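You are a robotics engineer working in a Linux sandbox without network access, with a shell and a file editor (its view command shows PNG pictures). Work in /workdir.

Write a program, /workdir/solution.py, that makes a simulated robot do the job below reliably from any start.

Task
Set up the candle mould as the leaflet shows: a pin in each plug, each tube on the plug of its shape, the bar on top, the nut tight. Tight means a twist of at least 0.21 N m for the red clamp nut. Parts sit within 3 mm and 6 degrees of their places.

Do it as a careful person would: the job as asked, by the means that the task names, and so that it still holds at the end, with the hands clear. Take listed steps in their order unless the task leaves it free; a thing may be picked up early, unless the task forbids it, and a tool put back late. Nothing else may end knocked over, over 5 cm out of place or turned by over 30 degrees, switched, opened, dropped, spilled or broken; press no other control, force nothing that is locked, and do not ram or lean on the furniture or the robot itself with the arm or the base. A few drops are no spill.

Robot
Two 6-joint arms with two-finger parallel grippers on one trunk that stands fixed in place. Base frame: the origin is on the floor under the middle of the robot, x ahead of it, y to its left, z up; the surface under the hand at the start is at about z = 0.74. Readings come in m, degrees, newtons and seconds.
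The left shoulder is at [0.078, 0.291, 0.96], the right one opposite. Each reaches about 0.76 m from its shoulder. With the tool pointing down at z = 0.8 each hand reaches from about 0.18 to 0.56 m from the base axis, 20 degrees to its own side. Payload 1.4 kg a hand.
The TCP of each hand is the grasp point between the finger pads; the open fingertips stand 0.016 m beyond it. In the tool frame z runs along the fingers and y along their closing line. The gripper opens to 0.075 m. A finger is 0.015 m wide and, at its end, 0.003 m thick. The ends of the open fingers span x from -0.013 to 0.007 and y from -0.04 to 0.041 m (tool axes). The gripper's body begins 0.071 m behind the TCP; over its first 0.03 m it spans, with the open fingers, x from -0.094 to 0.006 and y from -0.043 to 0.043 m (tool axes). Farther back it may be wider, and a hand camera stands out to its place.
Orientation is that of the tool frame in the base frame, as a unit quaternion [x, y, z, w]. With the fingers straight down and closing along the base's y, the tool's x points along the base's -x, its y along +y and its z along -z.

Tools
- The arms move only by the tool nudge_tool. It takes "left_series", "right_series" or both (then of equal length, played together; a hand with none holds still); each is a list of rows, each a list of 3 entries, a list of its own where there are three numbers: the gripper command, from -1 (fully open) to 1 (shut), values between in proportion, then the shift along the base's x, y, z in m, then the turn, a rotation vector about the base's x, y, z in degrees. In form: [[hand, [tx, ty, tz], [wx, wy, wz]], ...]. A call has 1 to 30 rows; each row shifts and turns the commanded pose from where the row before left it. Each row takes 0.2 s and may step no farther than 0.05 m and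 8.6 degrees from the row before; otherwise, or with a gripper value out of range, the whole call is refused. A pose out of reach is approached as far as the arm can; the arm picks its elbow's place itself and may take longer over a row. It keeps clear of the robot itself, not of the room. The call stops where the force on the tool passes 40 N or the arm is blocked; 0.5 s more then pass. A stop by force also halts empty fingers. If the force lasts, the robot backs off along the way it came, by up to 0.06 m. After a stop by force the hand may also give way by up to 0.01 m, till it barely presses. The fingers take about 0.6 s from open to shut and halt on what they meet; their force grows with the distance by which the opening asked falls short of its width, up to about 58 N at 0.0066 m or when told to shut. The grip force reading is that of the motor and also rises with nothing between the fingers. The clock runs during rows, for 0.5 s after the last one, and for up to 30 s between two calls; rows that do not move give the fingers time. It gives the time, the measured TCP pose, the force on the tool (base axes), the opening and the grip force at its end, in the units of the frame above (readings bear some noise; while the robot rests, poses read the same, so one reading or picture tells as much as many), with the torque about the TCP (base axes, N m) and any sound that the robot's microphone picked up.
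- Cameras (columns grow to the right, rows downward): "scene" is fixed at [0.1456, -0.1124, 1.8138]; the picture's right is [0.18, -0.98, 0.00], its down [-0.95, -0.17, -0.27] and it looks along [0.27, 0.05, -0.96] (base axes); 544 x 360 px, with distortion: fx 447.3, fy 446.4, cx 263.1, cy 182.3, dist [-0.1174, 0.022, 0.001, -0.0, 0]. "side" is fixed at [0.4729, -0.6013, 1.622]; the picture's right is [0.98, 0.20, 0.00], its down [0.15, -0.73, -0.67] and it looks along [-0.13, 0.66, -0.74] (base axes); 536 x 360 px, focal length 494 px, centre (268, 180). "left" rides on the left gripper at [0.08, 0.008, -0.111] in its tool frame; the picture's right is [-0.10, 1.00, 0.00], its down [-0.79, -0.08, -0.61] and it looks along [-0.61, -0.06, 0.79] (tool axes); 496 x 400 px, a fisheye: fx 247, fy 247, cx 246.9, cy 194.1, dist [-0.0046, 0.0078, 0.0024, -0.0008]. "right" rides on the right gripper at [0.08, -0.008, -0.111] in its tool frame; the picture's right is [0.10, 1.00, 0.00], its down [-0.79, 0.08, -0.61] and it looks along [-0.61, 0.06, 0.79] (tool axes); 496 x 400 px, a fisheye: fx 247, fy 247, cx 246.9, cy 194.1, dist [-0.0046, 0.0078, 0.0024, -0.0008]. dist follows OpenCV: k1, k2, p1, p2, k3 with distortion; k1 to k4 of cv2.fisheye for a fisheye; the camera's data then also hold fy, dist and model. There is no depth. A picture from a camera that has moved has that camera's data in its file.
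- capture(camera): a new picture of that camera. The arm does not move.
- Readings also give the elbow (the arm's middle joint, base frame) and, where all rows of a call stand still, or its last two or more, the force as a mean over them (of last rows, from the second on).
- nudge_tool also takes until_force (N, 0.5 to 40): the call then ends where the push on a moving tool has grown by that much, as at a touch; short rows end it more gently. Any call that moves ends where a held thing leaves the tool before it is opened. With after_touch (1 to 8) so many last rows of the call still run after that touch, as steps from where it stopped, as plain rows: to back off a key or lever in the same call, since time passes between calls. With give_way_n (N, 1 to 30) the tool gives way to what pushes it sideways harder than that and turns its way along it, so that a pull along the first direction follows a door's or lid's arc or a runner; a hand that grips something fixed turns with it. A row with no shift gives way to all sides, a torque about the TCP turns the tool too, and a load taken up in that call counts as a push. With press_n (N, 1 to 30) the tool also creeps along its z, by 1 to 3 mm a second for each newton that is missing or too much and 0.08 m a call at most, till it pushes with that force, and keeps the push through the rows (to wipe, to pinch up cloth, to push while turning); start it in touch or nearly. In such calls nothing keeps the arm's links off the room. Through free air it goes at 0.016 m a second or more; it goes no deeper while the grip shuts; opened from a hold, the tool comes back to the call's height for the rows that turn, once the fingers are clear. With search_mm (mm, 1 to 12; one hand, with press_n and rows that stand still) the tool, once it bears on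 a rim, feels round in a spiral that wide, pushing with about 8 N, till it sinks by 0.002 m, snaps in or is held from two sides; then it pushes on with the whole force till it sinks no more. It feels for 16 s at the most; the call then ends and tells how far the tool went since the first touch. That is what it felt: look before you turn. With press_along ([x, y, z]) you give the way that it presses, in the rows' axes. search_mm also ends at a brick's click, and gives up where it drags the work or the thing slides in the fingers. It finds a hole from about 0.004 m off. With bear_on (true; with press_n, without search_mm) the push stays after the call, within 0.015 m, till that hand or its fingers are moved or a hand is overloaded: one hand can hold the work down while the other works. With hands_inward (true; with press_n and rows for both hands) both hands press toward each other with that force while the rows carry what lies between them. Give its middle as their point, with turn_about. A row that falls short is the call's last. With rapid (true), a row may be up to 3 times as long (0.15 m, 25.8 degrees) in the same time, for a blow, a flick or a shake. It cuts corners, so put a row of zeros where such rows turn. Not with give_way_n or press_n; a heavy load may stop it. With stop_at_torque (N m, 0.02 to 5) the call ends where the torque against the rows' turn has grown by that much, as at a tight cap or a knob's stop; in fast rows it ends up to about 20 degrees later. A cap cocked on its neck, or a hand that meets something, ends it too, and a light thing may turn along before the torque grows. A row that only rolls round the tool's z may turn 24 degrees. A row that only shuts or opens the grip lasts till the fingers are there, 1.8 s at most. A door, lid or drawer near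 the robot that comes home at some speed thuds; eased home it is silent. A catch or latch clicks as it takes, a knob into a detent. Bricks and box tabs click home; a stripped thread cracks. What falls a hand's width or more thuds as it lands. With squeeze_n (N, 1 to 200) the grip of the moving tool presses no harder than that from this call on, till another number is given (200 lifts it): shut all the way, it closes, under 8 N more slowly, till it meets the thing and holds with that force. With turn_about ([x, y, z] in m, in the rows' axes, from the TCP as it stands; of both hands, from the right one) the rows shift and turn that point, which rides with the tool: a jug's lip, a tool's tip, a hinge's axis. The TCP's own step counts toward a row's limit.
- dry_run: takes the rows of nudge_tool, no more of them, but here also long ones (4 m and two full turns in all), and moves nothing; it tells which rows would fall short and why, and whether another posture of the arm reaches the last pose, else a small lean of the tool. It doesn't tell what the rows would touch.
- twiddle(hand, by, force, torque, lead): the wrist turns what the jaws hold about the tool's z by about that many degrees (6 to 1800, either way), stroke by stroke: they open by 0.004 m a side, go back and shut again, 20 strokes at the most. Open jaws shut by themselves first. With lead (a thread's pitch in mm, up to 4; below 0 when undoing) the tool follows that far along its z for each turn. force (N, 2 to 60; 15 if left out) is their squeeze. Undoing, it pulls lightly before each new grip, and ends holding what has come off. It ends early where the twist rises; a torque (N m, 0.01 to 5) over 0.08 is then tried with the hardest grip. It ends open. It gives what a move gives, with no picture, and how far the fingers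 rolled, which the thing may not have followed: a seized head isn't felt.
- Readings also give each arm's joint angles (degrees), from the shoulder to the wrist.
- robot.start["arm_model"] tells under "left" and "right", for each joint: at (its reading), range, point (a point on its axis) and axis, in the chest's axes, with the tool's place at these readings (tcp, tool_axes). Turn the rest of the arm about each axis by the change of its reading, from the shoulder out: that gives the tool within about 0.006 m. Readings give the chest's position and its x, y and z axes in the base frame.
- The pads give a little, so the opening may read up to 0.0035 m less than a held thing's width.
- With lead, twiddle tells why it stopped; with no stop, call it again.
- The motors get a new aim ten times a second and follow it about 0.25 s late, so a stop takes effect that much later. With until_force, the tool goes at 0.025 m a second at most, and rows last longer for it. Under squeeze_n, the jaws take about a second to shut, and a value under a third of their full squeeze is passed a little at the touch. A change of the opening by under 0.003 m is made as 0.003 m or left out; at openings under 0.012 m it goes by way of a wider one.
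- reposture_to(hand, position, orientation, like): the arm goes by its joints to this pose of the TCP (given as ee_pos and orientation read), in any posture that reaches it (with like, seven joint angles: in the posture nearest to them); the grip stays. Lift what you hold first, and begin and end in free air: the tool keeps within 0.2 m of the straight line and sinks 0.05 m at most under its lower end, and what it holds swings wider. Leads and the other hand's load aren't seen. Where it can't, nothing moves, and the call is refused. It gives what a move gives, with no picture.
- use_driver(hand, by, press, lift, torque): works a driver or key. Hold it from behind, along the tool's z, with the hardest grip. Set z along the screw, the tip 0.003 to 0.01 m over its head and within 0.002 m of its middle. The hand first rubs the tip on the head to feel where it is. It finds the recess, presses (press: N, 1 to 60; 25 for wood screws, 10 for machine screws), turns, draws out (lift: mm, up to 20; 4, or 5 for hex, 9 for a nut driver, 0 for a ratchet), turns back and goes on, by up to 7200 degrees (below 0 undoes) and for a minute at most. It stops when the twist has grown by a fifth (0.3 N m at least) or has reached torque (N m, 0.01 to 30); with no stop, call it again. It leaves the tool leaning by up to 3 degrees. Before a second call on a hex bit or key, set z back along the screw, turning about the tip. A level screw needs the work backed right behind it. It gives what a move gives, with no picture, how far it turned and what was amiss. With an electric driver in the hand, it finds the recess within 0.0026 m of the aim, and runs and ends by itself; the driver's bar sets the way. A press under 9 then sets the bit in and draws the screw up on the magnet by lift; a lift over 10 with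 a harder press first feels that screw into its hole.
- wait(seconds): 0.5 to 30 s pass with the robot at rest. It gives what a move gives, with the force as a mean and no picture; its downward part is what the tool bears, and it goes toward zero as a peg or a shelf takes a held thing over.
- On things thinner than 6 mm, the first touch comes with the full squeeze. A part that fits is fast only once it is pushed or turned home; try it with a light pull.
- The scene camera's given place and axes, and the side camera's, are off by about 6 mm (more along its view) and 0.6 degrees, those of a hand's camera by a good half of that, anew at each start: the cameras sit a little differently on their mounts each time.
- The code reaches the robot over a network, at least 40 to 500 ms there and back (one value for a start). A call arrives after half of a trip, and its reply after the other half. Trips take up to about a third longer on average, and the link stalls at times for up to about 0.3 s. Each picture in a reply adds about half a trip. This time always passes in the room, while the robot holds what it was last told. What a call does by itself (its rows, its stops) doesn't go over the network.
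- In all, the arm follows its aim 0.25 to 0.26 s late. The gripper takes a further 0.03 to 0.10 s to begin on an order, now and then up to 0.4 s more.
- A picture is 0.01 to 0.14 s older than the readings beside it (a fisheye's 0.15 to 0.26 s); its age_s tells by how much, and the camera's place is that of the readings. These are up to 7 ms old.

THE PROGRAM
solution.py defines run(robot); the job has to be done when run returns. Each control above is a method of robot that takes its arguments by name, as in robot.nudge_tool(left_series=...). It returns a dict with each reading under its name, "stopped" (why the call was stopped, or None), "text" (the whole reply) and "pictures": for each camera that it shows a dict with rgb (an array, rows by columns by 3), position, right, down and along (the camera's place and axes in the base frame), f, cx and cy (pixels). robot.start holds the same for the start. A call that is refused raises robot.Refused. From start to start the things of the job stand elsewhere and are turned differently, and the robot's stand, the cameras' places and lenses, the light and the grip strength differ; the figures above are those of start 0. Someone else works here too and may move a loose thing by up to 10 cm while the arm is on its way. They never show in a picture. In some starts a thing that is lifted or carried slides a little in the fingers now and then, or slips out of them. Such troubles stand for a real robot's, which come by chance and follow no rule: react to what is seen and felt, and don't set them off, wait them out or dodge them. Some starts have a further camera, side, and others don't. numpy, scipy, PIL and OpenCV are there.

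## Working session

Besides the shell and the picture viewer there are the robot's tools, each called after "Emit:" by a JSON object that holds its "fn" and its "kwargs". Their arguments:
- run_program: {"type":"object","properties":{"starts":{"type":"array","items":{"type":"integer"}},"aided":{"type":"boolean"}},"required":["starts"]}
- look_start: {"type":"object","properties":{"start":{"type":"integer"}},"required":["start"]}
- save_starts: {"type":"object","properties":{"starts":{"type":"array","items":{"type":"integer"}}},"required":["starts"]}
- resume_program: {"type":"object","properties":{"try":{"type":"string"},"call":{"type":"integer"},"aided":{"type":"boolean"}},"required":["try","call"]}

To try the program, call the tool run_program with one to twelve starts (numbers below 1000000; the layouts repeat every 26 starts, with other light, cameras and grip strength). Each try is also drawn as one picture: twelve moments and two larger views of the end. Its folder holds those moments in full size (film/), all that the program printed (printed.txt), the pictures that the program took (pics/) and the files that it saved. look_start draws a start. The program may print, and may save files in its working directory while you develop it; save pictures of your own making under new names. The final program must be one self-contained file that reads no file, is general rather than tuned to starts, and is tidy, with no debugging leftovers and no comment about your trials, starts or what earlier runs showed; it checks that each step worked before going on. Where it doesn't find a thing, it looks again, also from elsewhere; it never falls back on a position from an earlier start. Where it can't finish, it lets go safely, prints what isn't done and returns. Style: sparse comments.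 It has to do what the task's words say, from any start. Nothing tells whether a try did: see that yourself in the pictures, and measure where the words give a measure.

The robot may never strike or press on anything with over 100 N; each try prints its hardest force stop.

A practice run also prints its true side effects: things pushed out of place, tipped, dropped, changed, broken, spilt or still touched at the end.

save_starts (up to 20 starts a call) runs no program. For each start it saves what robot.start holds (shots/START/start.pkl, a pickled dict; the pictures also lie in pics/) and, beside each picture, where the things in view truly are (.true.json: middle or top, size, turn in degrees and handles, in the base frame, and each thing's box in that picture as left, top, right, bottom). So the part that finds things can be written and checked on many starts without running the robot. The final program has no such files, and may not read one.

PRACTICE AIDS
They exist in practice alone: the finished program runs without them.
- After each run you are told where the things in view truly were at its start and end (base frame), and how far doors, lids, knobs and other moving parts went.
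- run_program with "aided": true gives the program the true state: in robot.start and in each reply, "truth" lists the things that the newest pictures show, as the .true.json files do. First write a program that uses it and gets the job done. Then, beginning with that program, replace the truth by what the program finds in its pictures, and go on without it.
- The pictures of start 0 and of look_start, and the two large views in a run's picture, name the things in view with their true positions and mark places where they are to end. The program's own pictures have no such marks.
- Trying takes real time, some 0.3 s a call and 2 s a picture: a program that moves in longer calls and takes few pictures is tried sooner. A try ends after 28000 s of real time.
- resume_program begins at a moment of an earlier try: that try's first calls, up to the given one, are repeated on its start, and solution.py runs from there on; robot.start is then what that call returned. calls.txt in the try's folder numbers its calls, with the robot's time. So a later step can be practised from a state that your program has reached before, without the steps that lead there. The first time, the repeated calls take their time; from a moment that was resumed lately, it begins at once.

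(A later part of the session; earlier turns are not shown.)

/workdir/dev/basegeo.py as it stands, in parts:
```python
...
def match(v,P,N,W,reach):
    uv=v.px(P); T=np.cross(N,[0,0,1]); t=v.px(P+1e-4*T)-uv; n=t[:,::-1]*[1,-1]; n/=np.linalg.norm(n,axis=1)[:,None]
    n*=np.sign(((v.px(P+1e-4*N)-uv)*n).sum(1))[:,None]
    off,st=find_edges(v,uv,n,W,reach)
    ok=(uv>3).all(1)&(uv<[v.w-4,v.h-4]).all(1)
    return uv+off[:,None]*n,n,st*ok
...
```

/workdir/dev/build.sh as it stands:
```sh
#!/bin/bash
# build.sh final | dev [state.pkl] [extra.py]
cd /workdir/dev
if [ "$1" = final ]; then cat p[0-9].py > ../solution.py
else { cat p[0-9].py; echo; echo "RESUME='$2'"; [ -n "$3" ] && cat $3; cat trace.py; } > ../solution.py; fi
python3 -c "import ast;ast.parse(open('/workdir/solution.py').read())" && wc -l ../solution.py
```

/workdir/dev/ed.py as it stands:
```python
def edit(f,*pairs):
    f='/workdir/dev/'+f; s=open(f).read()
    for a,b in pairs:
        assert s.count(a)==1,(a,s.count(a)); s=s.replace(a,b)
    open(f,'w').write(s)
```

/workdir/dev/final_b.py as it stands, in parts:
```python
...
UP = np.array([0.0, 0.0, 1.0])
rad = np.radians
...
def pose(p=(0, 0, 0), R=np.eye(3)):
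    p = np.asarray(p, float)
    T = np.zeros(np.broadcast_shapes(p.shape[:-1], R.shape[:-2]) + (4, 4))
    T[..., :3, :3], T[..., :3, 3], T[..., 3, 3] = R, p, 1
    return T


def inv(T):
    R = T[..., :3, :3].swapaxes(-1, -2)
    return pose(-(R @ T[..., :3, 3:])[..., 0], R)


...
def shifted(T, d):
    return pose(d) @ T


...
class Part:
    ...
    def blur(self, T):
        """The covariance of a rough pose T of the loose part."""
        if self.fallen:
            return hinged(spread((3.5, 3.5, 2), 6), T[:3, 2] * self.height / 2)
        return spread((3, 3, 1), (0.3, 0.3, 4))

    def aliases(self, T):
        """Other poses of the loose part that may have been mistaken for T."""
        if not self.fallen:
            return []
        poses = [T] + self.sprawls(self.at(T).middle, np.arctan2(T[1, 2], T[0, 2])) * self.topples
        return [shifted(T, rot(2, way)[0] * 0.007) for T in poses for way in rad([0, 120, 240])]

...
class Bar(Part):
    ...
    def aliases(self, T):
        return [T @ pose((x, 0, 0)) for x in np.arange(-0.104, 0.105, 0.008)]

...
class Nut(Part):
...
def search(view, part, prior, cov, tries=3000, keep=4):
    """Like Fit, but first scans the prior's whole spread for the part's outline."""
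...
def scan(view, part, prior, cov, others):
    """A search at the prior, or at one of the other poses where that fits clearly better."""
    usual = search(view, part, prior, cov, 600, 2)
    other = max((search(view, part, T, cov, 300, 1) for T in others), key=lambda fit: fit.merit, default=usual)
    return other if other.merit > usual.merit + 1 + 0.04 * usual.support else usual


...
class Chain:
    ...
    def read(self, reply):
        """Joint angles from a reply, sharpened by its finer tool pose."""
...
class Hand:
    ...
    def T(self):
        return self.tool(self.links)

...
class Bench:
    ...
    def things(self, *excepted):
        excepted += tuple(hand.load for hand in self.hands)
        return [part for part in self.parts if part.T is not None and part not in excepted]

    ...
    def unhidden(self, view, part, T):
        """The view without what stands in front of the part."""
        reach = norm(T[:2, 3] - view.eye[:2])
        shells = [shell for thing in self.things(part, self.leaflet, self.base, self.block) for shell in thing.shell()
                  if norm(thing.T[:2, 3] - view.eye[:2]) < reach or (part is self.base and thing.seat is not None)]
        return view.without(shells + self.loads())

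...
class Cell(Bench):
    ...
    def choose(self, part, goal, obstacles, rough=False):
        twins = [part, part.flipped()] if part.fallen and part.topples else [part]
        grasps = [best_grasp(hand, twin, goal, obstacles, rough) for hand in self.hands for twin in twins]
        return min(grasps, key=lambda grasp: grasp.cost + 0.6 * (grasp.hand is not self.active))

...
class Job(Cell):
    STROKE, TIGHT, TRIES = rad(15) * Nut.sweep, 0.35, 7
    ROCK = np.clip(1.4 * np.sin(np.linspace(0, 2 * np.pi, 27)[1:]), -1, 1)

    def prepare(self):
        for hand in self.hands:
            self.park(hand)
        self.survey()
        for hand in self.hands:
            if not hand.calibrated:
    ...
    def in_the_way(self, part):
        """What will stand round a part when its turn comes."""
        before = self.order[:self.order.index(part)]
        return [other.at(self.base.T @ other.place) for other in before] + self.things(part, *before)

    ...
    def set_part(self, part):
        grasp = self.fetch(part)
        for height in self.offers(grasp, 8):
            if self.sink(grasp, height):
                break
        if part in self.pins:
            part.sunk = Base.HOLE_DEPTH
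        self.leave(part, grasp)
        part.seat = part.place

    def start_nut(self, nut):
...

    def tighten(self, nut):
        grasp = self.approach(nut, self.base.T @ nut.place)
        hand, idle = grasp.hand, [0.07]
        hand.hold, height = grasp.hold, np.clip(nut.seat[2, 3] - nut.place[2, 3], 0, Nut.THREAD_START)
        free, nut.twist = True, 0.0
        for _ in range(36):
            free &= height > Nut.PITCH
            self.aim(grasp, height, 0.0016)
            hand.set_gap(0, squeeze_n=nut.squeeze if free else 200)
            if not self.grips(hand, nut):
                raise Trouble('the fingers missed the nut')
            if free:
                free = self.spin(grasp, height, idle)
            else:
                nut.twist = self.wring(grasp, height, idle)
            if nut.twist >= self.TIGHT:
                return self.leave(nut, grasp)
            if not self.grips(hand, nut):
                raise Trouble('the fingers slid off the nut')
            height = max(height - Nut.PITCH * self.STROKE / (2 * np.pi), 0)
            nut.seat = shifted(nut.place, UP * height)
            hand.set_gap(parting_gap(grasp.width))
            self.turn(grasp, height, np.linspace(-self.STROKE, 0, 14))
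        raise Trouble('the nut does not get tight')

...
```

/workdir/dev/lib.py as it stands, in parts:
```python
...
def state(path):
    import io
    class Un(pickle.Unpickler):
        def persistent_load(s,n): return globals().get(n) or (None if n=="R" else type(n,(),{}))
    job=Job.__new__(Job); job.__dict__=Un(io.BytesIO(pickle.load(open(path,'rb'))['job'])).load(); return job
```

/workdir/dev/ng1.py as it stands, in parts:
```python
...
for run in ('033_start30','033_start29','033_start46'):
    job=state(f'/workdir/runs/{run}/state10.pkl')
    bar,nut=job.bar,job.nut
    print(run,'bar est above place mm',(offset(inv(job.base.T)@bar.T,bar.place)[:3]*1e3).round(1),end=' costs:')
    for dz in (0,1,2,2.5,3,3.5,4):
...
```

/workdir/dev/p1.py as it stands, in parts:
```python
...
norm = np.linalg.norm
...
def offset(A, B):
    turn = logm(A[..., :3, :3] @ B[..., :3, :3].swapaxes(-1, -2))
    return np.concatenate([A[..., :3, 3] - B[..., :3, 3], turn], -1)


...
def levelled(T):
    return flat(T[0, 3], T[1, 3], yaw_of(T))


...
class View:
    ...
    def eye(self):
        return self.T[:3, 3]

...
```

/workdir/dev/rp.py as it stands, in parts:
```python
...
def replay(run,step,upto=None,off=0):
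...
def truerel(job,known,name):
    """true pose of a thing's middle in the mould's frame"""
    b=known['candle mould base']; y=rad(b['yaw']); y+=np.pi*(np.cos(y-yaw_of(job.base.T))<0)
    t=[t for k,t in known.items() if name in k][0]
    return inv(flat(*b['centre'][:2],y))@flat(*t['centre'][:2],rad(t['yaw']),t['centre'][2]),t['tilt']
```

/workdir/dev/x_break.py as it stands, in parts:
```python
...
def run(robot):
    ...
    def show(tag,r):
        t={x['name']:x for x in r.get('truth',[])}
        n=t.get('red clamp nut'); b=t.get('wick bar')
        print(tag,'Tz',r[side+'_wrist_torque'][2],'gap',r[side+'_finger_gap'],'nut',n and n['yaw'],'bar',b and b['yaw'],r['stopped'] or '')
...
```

View /tmp/a.png

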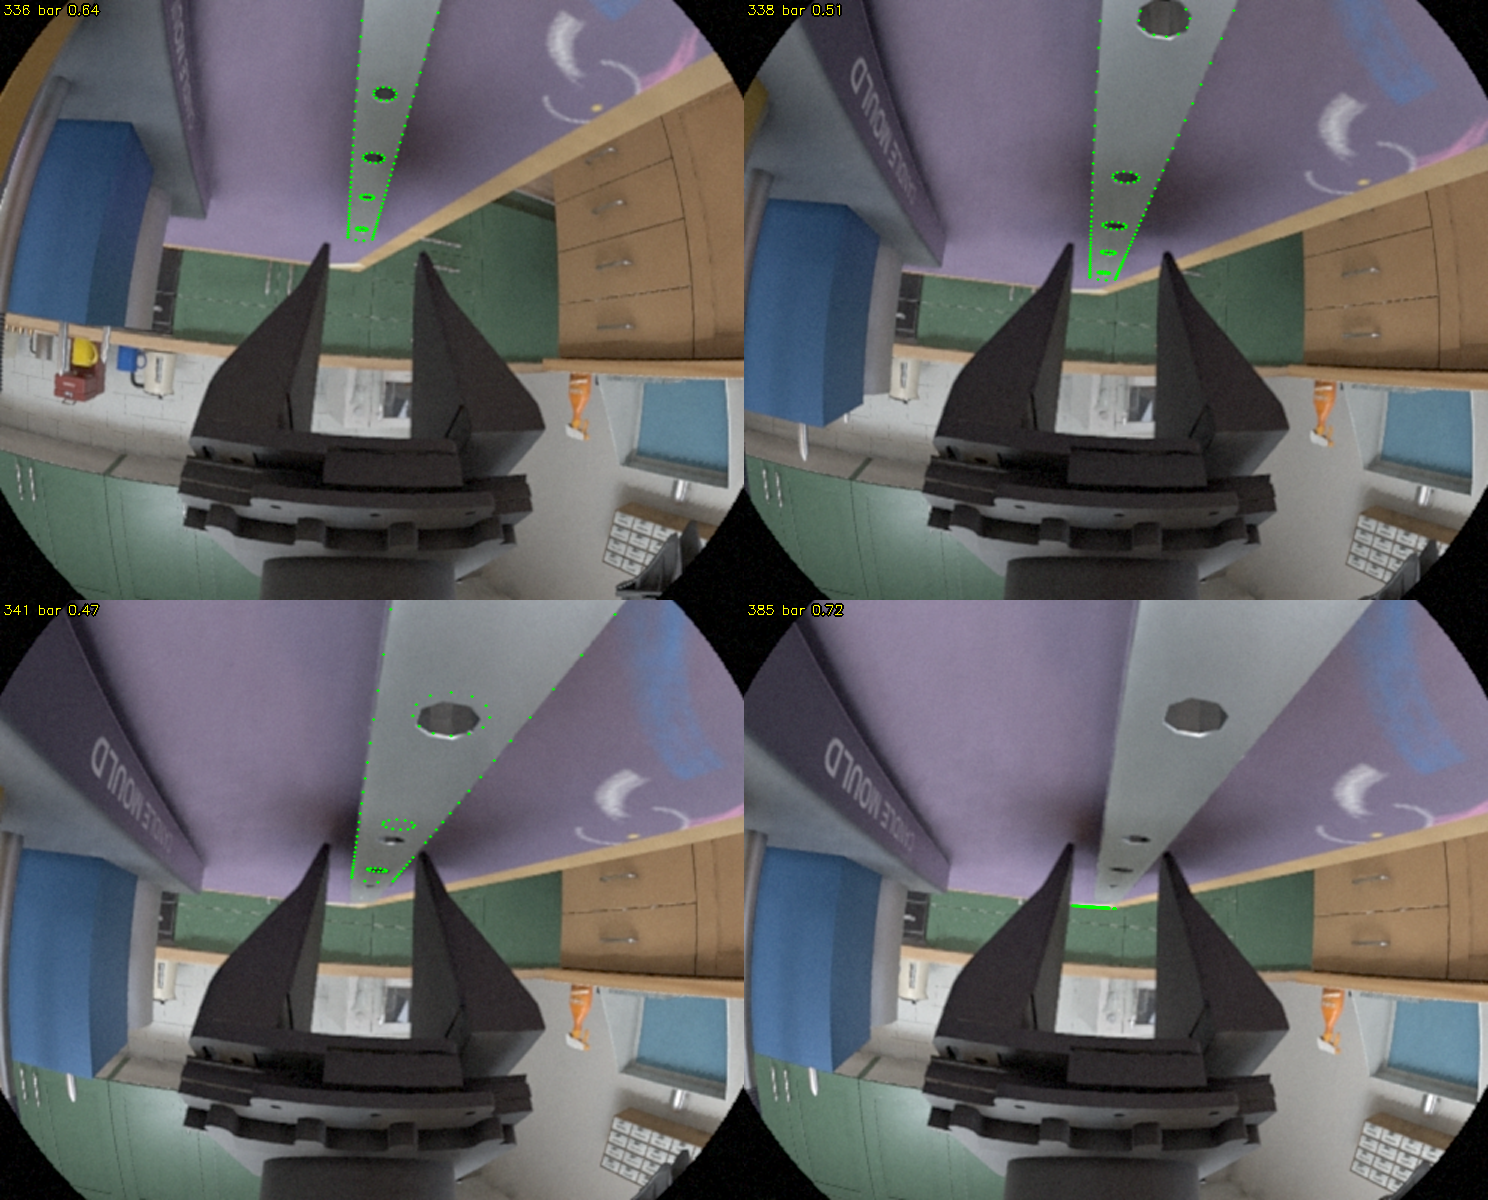

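```bash
cd /workdir/dev; cat > ba1.py <<'EOF'
from rp import *
for c,job,h,v,known in replay('039_start134',9,10):
    if c>446: break
    bar=job.bar
    if 'wick bar' not in known: continue
    t=known['wick bar']
    if t['centre'][2]>0.75: continue
    rel,_=truerel(job,known,'wick bar'); T=levelled(job.base.T@rel)
    if norm(h.T[:2,3]-T[:2,3])>.04: continue
    for fallen in (False,True):
        bar.fallen=fallen
        own=job.unhidden(v,bar,T)
        u=search(own,bar,T,bar.blur(T),600,2); s=scan(own,bar,T,bar.blur(T),bar.aliases(T))
        print(c,h.side,'eye %.0f'%((v.eye[2]-T[2,3]-.01)*1e3),'fallen' if fallen else '      ','usual q %.2f sup %.0f m %.1f'%(u.quality,u.support,u.merit),(offset(u.T,T)*np.repeat([1e3,57.3],3)).round(1),'| scan q %.2f sup %.0f m %.1f'%(s.quality,s.support,s.merit),(offset(s.T,T)[:2]*1e3).round(0))
EOF
python3 ba1.py; grep -n "def levelled" -A4 p1.py; grep -n "aliases" p*.py
```

```text
336 right eye 78        usual q 0.64 sup 62 m 17.2 [ 3.4  3.3  2.3  0.5 -0.3  0.2] | scan q 0.64 sup 62 m 17.2 [3. 3.]
336 right eye 78 fallen usual q 0.64 sup 63 m 18.7 [3.3 3.7 2.1 1.3 0.9 0.2] | scan q 0.64 sup 63 m 18.7 [3. 4.]
338 right eye 45        usual q 0.51 sup 58 m 6.0 [ 4.2  1.8  2.3  0.4 -0.3  0. ] | scan q 0.51 sup 58 m 6.0 [4. 2.]
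338 right eye 45 fallen usual q 0.52 sup 59 m 7.6 [ 4.4  1.7  2.3 -0.2 -1.4  0. ] | scan q 0.52 sup 59 m 7.6 [4. 2.]
341 right eye 27        usual q 0.43 sup 51 m -3.3 [ 2.7  2.7  2.8  0.4 -0.3  0.2] | scan q 0.48 sup 34 m 0.7 [-48. -84.]
341 right eye 27 fallen usual q 0.43 sup 51 m -2.6 [3.  3.3 2.7 1.  0.2 0. ] | scan q 0.48 sup 33 m 1.8 [-48. -84.]
354 left eye 187        usual q 0.89 sup 102 m 49.8 [ 0.6  1.4 -1.  -0.2  0.1  0.3] | scan q 0.89 sup 102 m 49.8 [1. 1.]
354 left eye 187 fallen usual q 0.90 sup 104 m 52.0 [ 1.2  1.1 -1.1 -2.4 -3.3  0.3] | scan q 0.90 sup 104 m 52.0 [1. 1.]
356 left eye 157        usual q 0.87 sup 81 m 39.2 [ 0.9  2.6 -0.7 -0.2  0.1  0.5] | scan q 0.87 sup 81 m 39.2 [1. 3.]
356 left eye 157 fallen usual q 0.88 sup 83 m 40.3 [ 1.3  2.4 -0.7 -1.9 -2.2  0.5] | scan q 0.88 sup 83 m 40.3 [1. 2.]
359 left eye 136        usual q 0.87 sup 74 m 35.6 [ 0.1  1.  -0.9 -0.3  0.2  0.3] | scan q 0.87 sup 74 m 35.6 [0. 1.]
359 left eye 136 fallen usual q 0.90 sup 76 m 37.9 [ 0.4  0.8 -1.  -2.  -1.9  0.3] | scan q 0.90 sup 76 m 37.9 [0. 1.]
374 right eye 79        usual q 0.64 sup 63 m 17.4 [ 3.3  2.6  2.1  0.4 -0.3 -0.3] | scan q 0.64 sup 63 m 17.4 [3. 3.]
374 right eye 79 fallen usual q 0.64 sup 63 m 18.7 [ 3.4  2.9  2.   1.   0.4 -0.3] | scan q 0.64 sup 63 m 18.7 [3. 3.]
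376 right eye 44        usual q 0.52 sup 60 m 7.8 [ 1.5  2.9  2.2  0.3 -0.2 -0.1] | scan q 0.52 sup 60 m 7.8 [2. 3.]
376 right eye 44 fallen usual q 0.52 sup 60 m 8.3 [ 1.6  3.   2.2  0.2 -0.5 -0.2] | scan q 0.52 sup 60 m 8.3 [2. 3.]
385 right eye 28        usual q 0.42 sup 50 m -3.9 [ 2.   2.3  2.4  0.4 -0.2 -0.3] | scan q 0.42 sup 50 m -3.9 [2. 2.]
385 right eye 28 fallen usual q 0.42 sup 49 m -3.4 [ 2.1  2.4  2.4  0.5 -0.2 -0.3] | scan q 0.62 sup 75 m 18.3 [58. 89.]
390 right eye 71        usual q 0.56 sup 57 m 10.6 [ 2.7  3.3  1.1  0.4 -0.2 -0.3] | scan q 0.56 sup 57 m 10.6 [3. 3.]
390 right eye 71 fallen usual q 0.57 sup 58 m 12.0 [ 2.7  3.8  1.   1.3  1.1 -0.3] | scan q 0.57 sup 58 m 12.0 [3. 4.]
392 right eye 46        usual q 0.52 sup 56 m 7.0 [ 1.8  3.2  1.8  0.4 -0.3 -0.2] | scan q 0.52 sup 56 m 7.0 [2. 3.]
392 right eye 46 fallen usual q 0.53 sup 56 m 8.0 [ 2.   3.3  1.8  0.3 -0.7 -0.2] | scan q 0.53 sup 56 m 8.0 [2. 3.]
401 right eye 29        usual q 0.46 sup 55 m 0.1 [ 2.7  2.5  2.8  0.5 -0.4 -0.3] | scan q 0.52 sup 36 m 3.8 [-50. -83.]
401 right eye 29 fallen usual q 0.47 sup 56 m 2.2 [ 2.8  2.6  2.8  0.5 -0.5 -0.4] | scan q 0.47 sup 56 m 2.2 [3. 3.]
414 left eye 174        usual q 0.83 sup 73 m 33.1 [-0.3  1.5 -1.7  0.1 -0.  -0.1] | scan q 0.83 sup 73 m 33.1 [-0.  2.]
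414 left eye 174 fallen usual q 0.84 sup 73 m 34.1 [-0.2  1.6 -2.2  0.5  0.1 -0. ] | scan q 0.84 sup 73 m 34.1 [-0.  2.]
417 left eye 172        usual q 0.84 sup 92 m 42.5 [-1.2  1.4 -1.6  0.  -0.  -0.2] | scan q 0.84 sup 92 m 42.5 [-1.  1.]
417 left eye 172 fallen usual q 0.85 sup 93 m 43.4 [-1.5  1.7 -1.8  1.6  2.3 -0.2] | scan q 0.85 sup 93 m 43.4 [-1.  2.]
419 left eye 145        usual q 0.83 sup 84 m 38.0 [-1.4  1.4 -1.4  0.2 -0.1 -0.2] | scan q 0.83 sup 84 m 38.0 [-1.  1.]
419 left eye 145 fallen usual q 0.84 sup 86 m 39.5 [-1.5  1.6 -1.7  1.   0.9 -0.1] | scan q 0.84 sup 86 m 39.5 [-2.  2.]
422 left eye 122        usual q 0.85 sup 69 m 32.0 [-0.7  2.2 -1.7  0.2 -0.1 -0.1] | scan q 0.85 sup 69 m 32.0 [-1.  2.]
422 left eye 122 fallen usual q 0.86 sup 70 m 33.3 [-0.8  2.3 -1.8  1.1  0.7 -0.1] | scan q 0.86 sup 70 m 33.3 [-1.  2.]
434 left eye 172        usual q 0.81 sup 90 m 39.9 [-0.5 -0.4 -1.5  0.  -0.   0.1] | scan q 0.81 sup 90 m 39.9 [-0. -0.]
434 left eye 172 fallen usual q 0.82 sup 91 m 41.2 [-0.7 -0.2 -1.7  1.4  1.2  0.1] | scan q 0.82 sup 91 m 41.2 [-1. -0.]
440 right eye 76        usual q 0.58 sup 57 m 12.6 [ 2.4  3.9  1.5  0.3 -0.3 -0. ] | scan q 0.58 sup 57 m 12.6 [2. 4.]
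440 right eye 76 fallen usual q 0.58 sup 57 m 12.9 [ 2.5  4.   1.4  0.3 -0.3 -0.1] | scan q 0.58 sup 57 m 12.9 [3. 4.]
442 right eye 44        usual q 0.50 sup 58 m 5.6 [ 1.8  3.5  1.7  0.2 -0.3 -0.1] | scan q 0.50 sup 58 m 5.6 [2. 3.]
442 right eye 44 fallen usual q 0.51 sup 58 m 6.3 [ 1.9  3.4  1.7 -0.2 -0.8 -0.1] | scan q 0.51 sup 58 m 6.3 [2. 3.]
445 right eye 29        usual q 0.46 sup 54 m 0.9 [ 1.1  3.4  1.8  0.1 -0.3  0. ] | scan q 0.46 sup 54 m 0.9 [1. 3.]
445 right eye 29 fallen usual q 0.46 sup 54 m 1.1 [ 1.2  3.4  1.8 -0.1 -0.6 -0. ] | scan q 0.46 sup 54 m 1.1 [1. 3.]
114:def levelled(T):
115-    return flat(T[0, 3], T[1, 3], yaw_of(T))
116-
117-
118-def turned_about(point, R):
p2.py:172:    def aliases(self, T):
p2.py:328:    def aliases(self, T):
p5.py:85:        fit = scan(own, part, T, part.blur(T), part.aliases(T))
```

```bash
cd /workdir/dev; cat > mq.py <<'EOF'
import glob,re,collections,numpy as np
Q=collections.defaultdict(list); H=collections.defaultdict(list)
for f in sorted(glob.glob('/workdir/runs/0[23]*/trace.txt')):
    run=f.split('/')[-2]
    if int(run[:3])<26: continue
    L=open(f).read().split('\n'); step=''
    for i,l in enumerate(L):
        if '==== step' in l: step=l.split('step')[1].split()[1]
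        if re.match(r'\[\d+ \d+s\] left ',l):
            m=re.search(r'fit (.*?) q ([\d.]+) sup (\d+)',L[i-1])
            z=float(re.search(r'left \[(.*?)\]',l).group(1).split()[2])
            if m: Q[step].append((float(m.group(2)),run,int(m.group(3)))); H[step].append(z)
for k,v in Q.items():
    v.sort(); print(k,len(v),'median %.2f'%np.median([a[0] for a in v]),v[:5],'height',np.percentile(H[k],[0,5,50,95,100]).round(1))
EOF
python3 mq.py; grep -h "! trouble" ../runs/03[0-9]*/trace.txt | sed 's/.*trouble //' | sort | uniq -c | sort -rn | head -30
```

```text
set_pin 123 median 0.82 [(0.62, '026_start0', 20), (0.62, '028_start34', 20), (0.63, '036_start1', 20), (0.67, '033_start45', 21), (0.68, '028_start27', 22)] height [-0.2 -0.1  0.   0.1  0.2]
set_tube 110 median 0.67 [(0.45, '033_start36', 34), (0.52, '028_start27', 40), (0.52, '033_start47', 38), (0.52, '033_start51', 35), (0.54, '028_start42', 39)] height [-0.6 -0.3  0.5  2.2  3. ]
set_bar 24 median 0.77 [(0.58, '033_start36', 57), (0.59, '028_start44', 69), (0.66, '028_start27', 66), (0.68, '033_start45', 68), (0.68, '039_start134', 67)] height [-0.5 -0.5 -0.   0.7  1. ]
start_nut 24 median 0.84 [(0.57, '028_start44', 29), (0.58, '028_start41', 29), (0.68, '033_start43', 34), (0.7, '033_start50', 35), (0.72, '033_start36', 36)] height [6.3 6.7 7.5 7.9 8. ]
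tighten 24 median 0.79 [(0.65, '028_start41', 33), (0.67, '039_start135', 33), (0.73, '028_start44', 37), (0.73, '033_start43', 37), (0.74, '033_start39', 36)] height [-0.9 -0.8 -0.1  0.7  0.8]
      3 the bar is not between the fingers
      3 drill over
      2 the left arm was stopped on its way
      2 the bar slipped out of the fingers
      1 the round tube is not where it was
      1 the nut is not where it was
      1 the bar does not sit right
```

```bash
cd /workdir/dev; cat > ng3.py <<'EOF'
from lib import *
for run in ('039_start134','039_start135'):
    job=state(f'/workdir/runs/{run}/state10.pkl')
    bar,nut=job.bar,job.nut
    print(run,'bar est above place',(offset(inv(job.base.T)@bar.T,bar.place)*np.repeat([1e3,57.3],3)).round(1),'review cost %.1f'%job.choose(nut,job.base.T@nut.place,job.in_the_way(nut)).cost,end=' costs:')
    for dz in (0,.5,1,1.25,1.5,1.75,2,2.5,3):
        bar.T=shifted(job.base.T@bar.place,UP*dz*1e-3)
        print(' %g:%.1f'%(dz,job.choose(nut,job.base.T@nut.place,job.things(nut)).cost),end='')
    print()
EOF
python3 ng3.py; cat ng2.py
```

```text
039_start134 bar est above place [ 1.5 -1.3  1.   0.  -0.1  0.2] review cost 6.6 costs: 0:6.6 0.5:7.4 1:9.0 1.25:inf 1.5:inf 1.75:inf 2:inf 2.5:inf 3:inf
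039_start135 bar est above place [1.  0.2 0.6 0.  0.2 0.2] review cost 4.1 costs: 0:4.1 0.5:4.5 1:5.1 1.25:5.6 1.5:inf 1.75:inf 2:inf 2.5:inf 3:inf
from lib import *
U=np.repeat([1e3,57.3],3); ims=[]
for s,f,B in ((134,'482_right',flat(.583,.046,rad(45))),(135,'302_left',flat(.48,.045,rad(90)))):
    job=state('/workdir/runs/033_start30/state10.pkl'); base,bar=job.base,job.bar
    v=View(load(f'/workdir/runs/038_start{s}/pics/{f}'))
    g=.02; v=v.without(apply(v.T@inv(job.hands['right' in f].mount),P) for P in Fingers(.025).shell())
    bar.seat=None; job.note(base,B)
    crown=Crown(job.parts)
    fit=search(v,crown,B,hinged(spread(4,3),v.eye-B[:3,3])+spread(3,1),20000,12)
    v.T=B@inv(fit.T)@v.T
    bar.seat=bar.place; job.note(base,B); base.covered=[True]*4
    f2=Fit(job.unhidden(v,base,B),base,B,spread(4,2)); f3=Fit(v,Crown(job.parts),f2.T,f2.cov+spread(.2,.05)); job.note(base,f3.T)
    bar.doubt=bar.play(); ok=job.see_seated(v,bar,np.arange(0.006,0.022,0.003))
    print(s,'crown %.2f base %.2f %.2f'%(fit.quality,f2.quality,f3.quality),ok,(offset(bar.seat,bar.place)*U).round(1))
    ims.append(draw(v,[(overlay(v,bar,bar.T),(0,255,0))],1.6,(247,135,400,270),f'{s} {f}',.75))
sheet(ims,2)
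```

```bash
cd /workdir/dev; PYTHONPATH=. python3 - <<'EOF'
from ed import edit
edit('p5.py',
 ("        part.seat = part.place\n", "        part.seat, part.T = part.place, self.base.T @ part.place\n"),
 ("    def tighten(self, nut):\n", "    def tighten(self, nut):\n        if nut.seat is None:\n            self.start_nut(nut)\n"),
 ("part.aliases(T))", "part.aliases(T, view.eye))"),
 ("rad(15) * Nut.sweep, 0.35, 7", "rad(15) * Nut.sweep, 0.35, 9"))
edit('p2.py',
 ("    def aliases(self, T):\n        \"\"\"Other poses of the loose part that may have been mistaken for T.\"\"\"",
  "    def aliases(self, T, eye):\n        \"\"\"Other poses of the loose part that, seen from the eye, may have been mistaken for T.\"\"\""),
 ("    def aliases(self, T):\n        return [T @ pose((x, 0, 0)) for x in np.arange(-0.104, 0.105, 0.008)]",
  "    def aliases(self, T, eye):\n        grazing = eye[2] < T[2, 3] + self.height + 0.035\n        return [] if grazing else [T @ pose((x, 0, 0)) for x in np.arange(-0.104, 0.105, 0.008)]"))
EOF
./build.sh final; diff final_b.py ../solution.py; awk 'length>120' ../solution.py | wc -l; cp ../solution.py final_c.py
```

```text
1938 ../solution.py
366,367c366,367
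<     def aliases(self, T):
<         """Other poses of the loose part that may have been mistaken for T."""
---
>     def aliases(self, T, eye):
>         """Other poses of the loose part that, seen from the eye, may have been mistaken for T."""
522,523c522,524
<     def aliases(self, T):
<         return [T @ pose((x, 0, 0)) for x in np.arange(-0.104, 0.105, 0.008)]
---
>     def aliases(self, T, eye):
>         grazing = eye[2] < T[2, 3] + self.height + 0.035
>         return [] if grazing else [T @ pose((x, 0, 0)) for x in np.arange(-0.104, 0.105, 0.008)]
1346c1347
<         fit = scan(own, part, T, part.blur(T), part.aliases(T))
---
>         fit = scan(own, part, T, part.blur(T), part.aliases(T, view.eye))
1689c1690
<     STROKE, TIGHT, TRIES = rad(15) * Nut.sweep, 0.35, 7
---
>     STROKE, TIGHT, TRIES = rad(15) * Nut.sweep, 0.35, 9
1816c1817
<         part.seat = part.place
---
>         part.seat, part.T = part.place, self.base.T @ part.place
1848a1850,1851
>         if nut.seat is None:
>             self.start_nut(nut)
0
```

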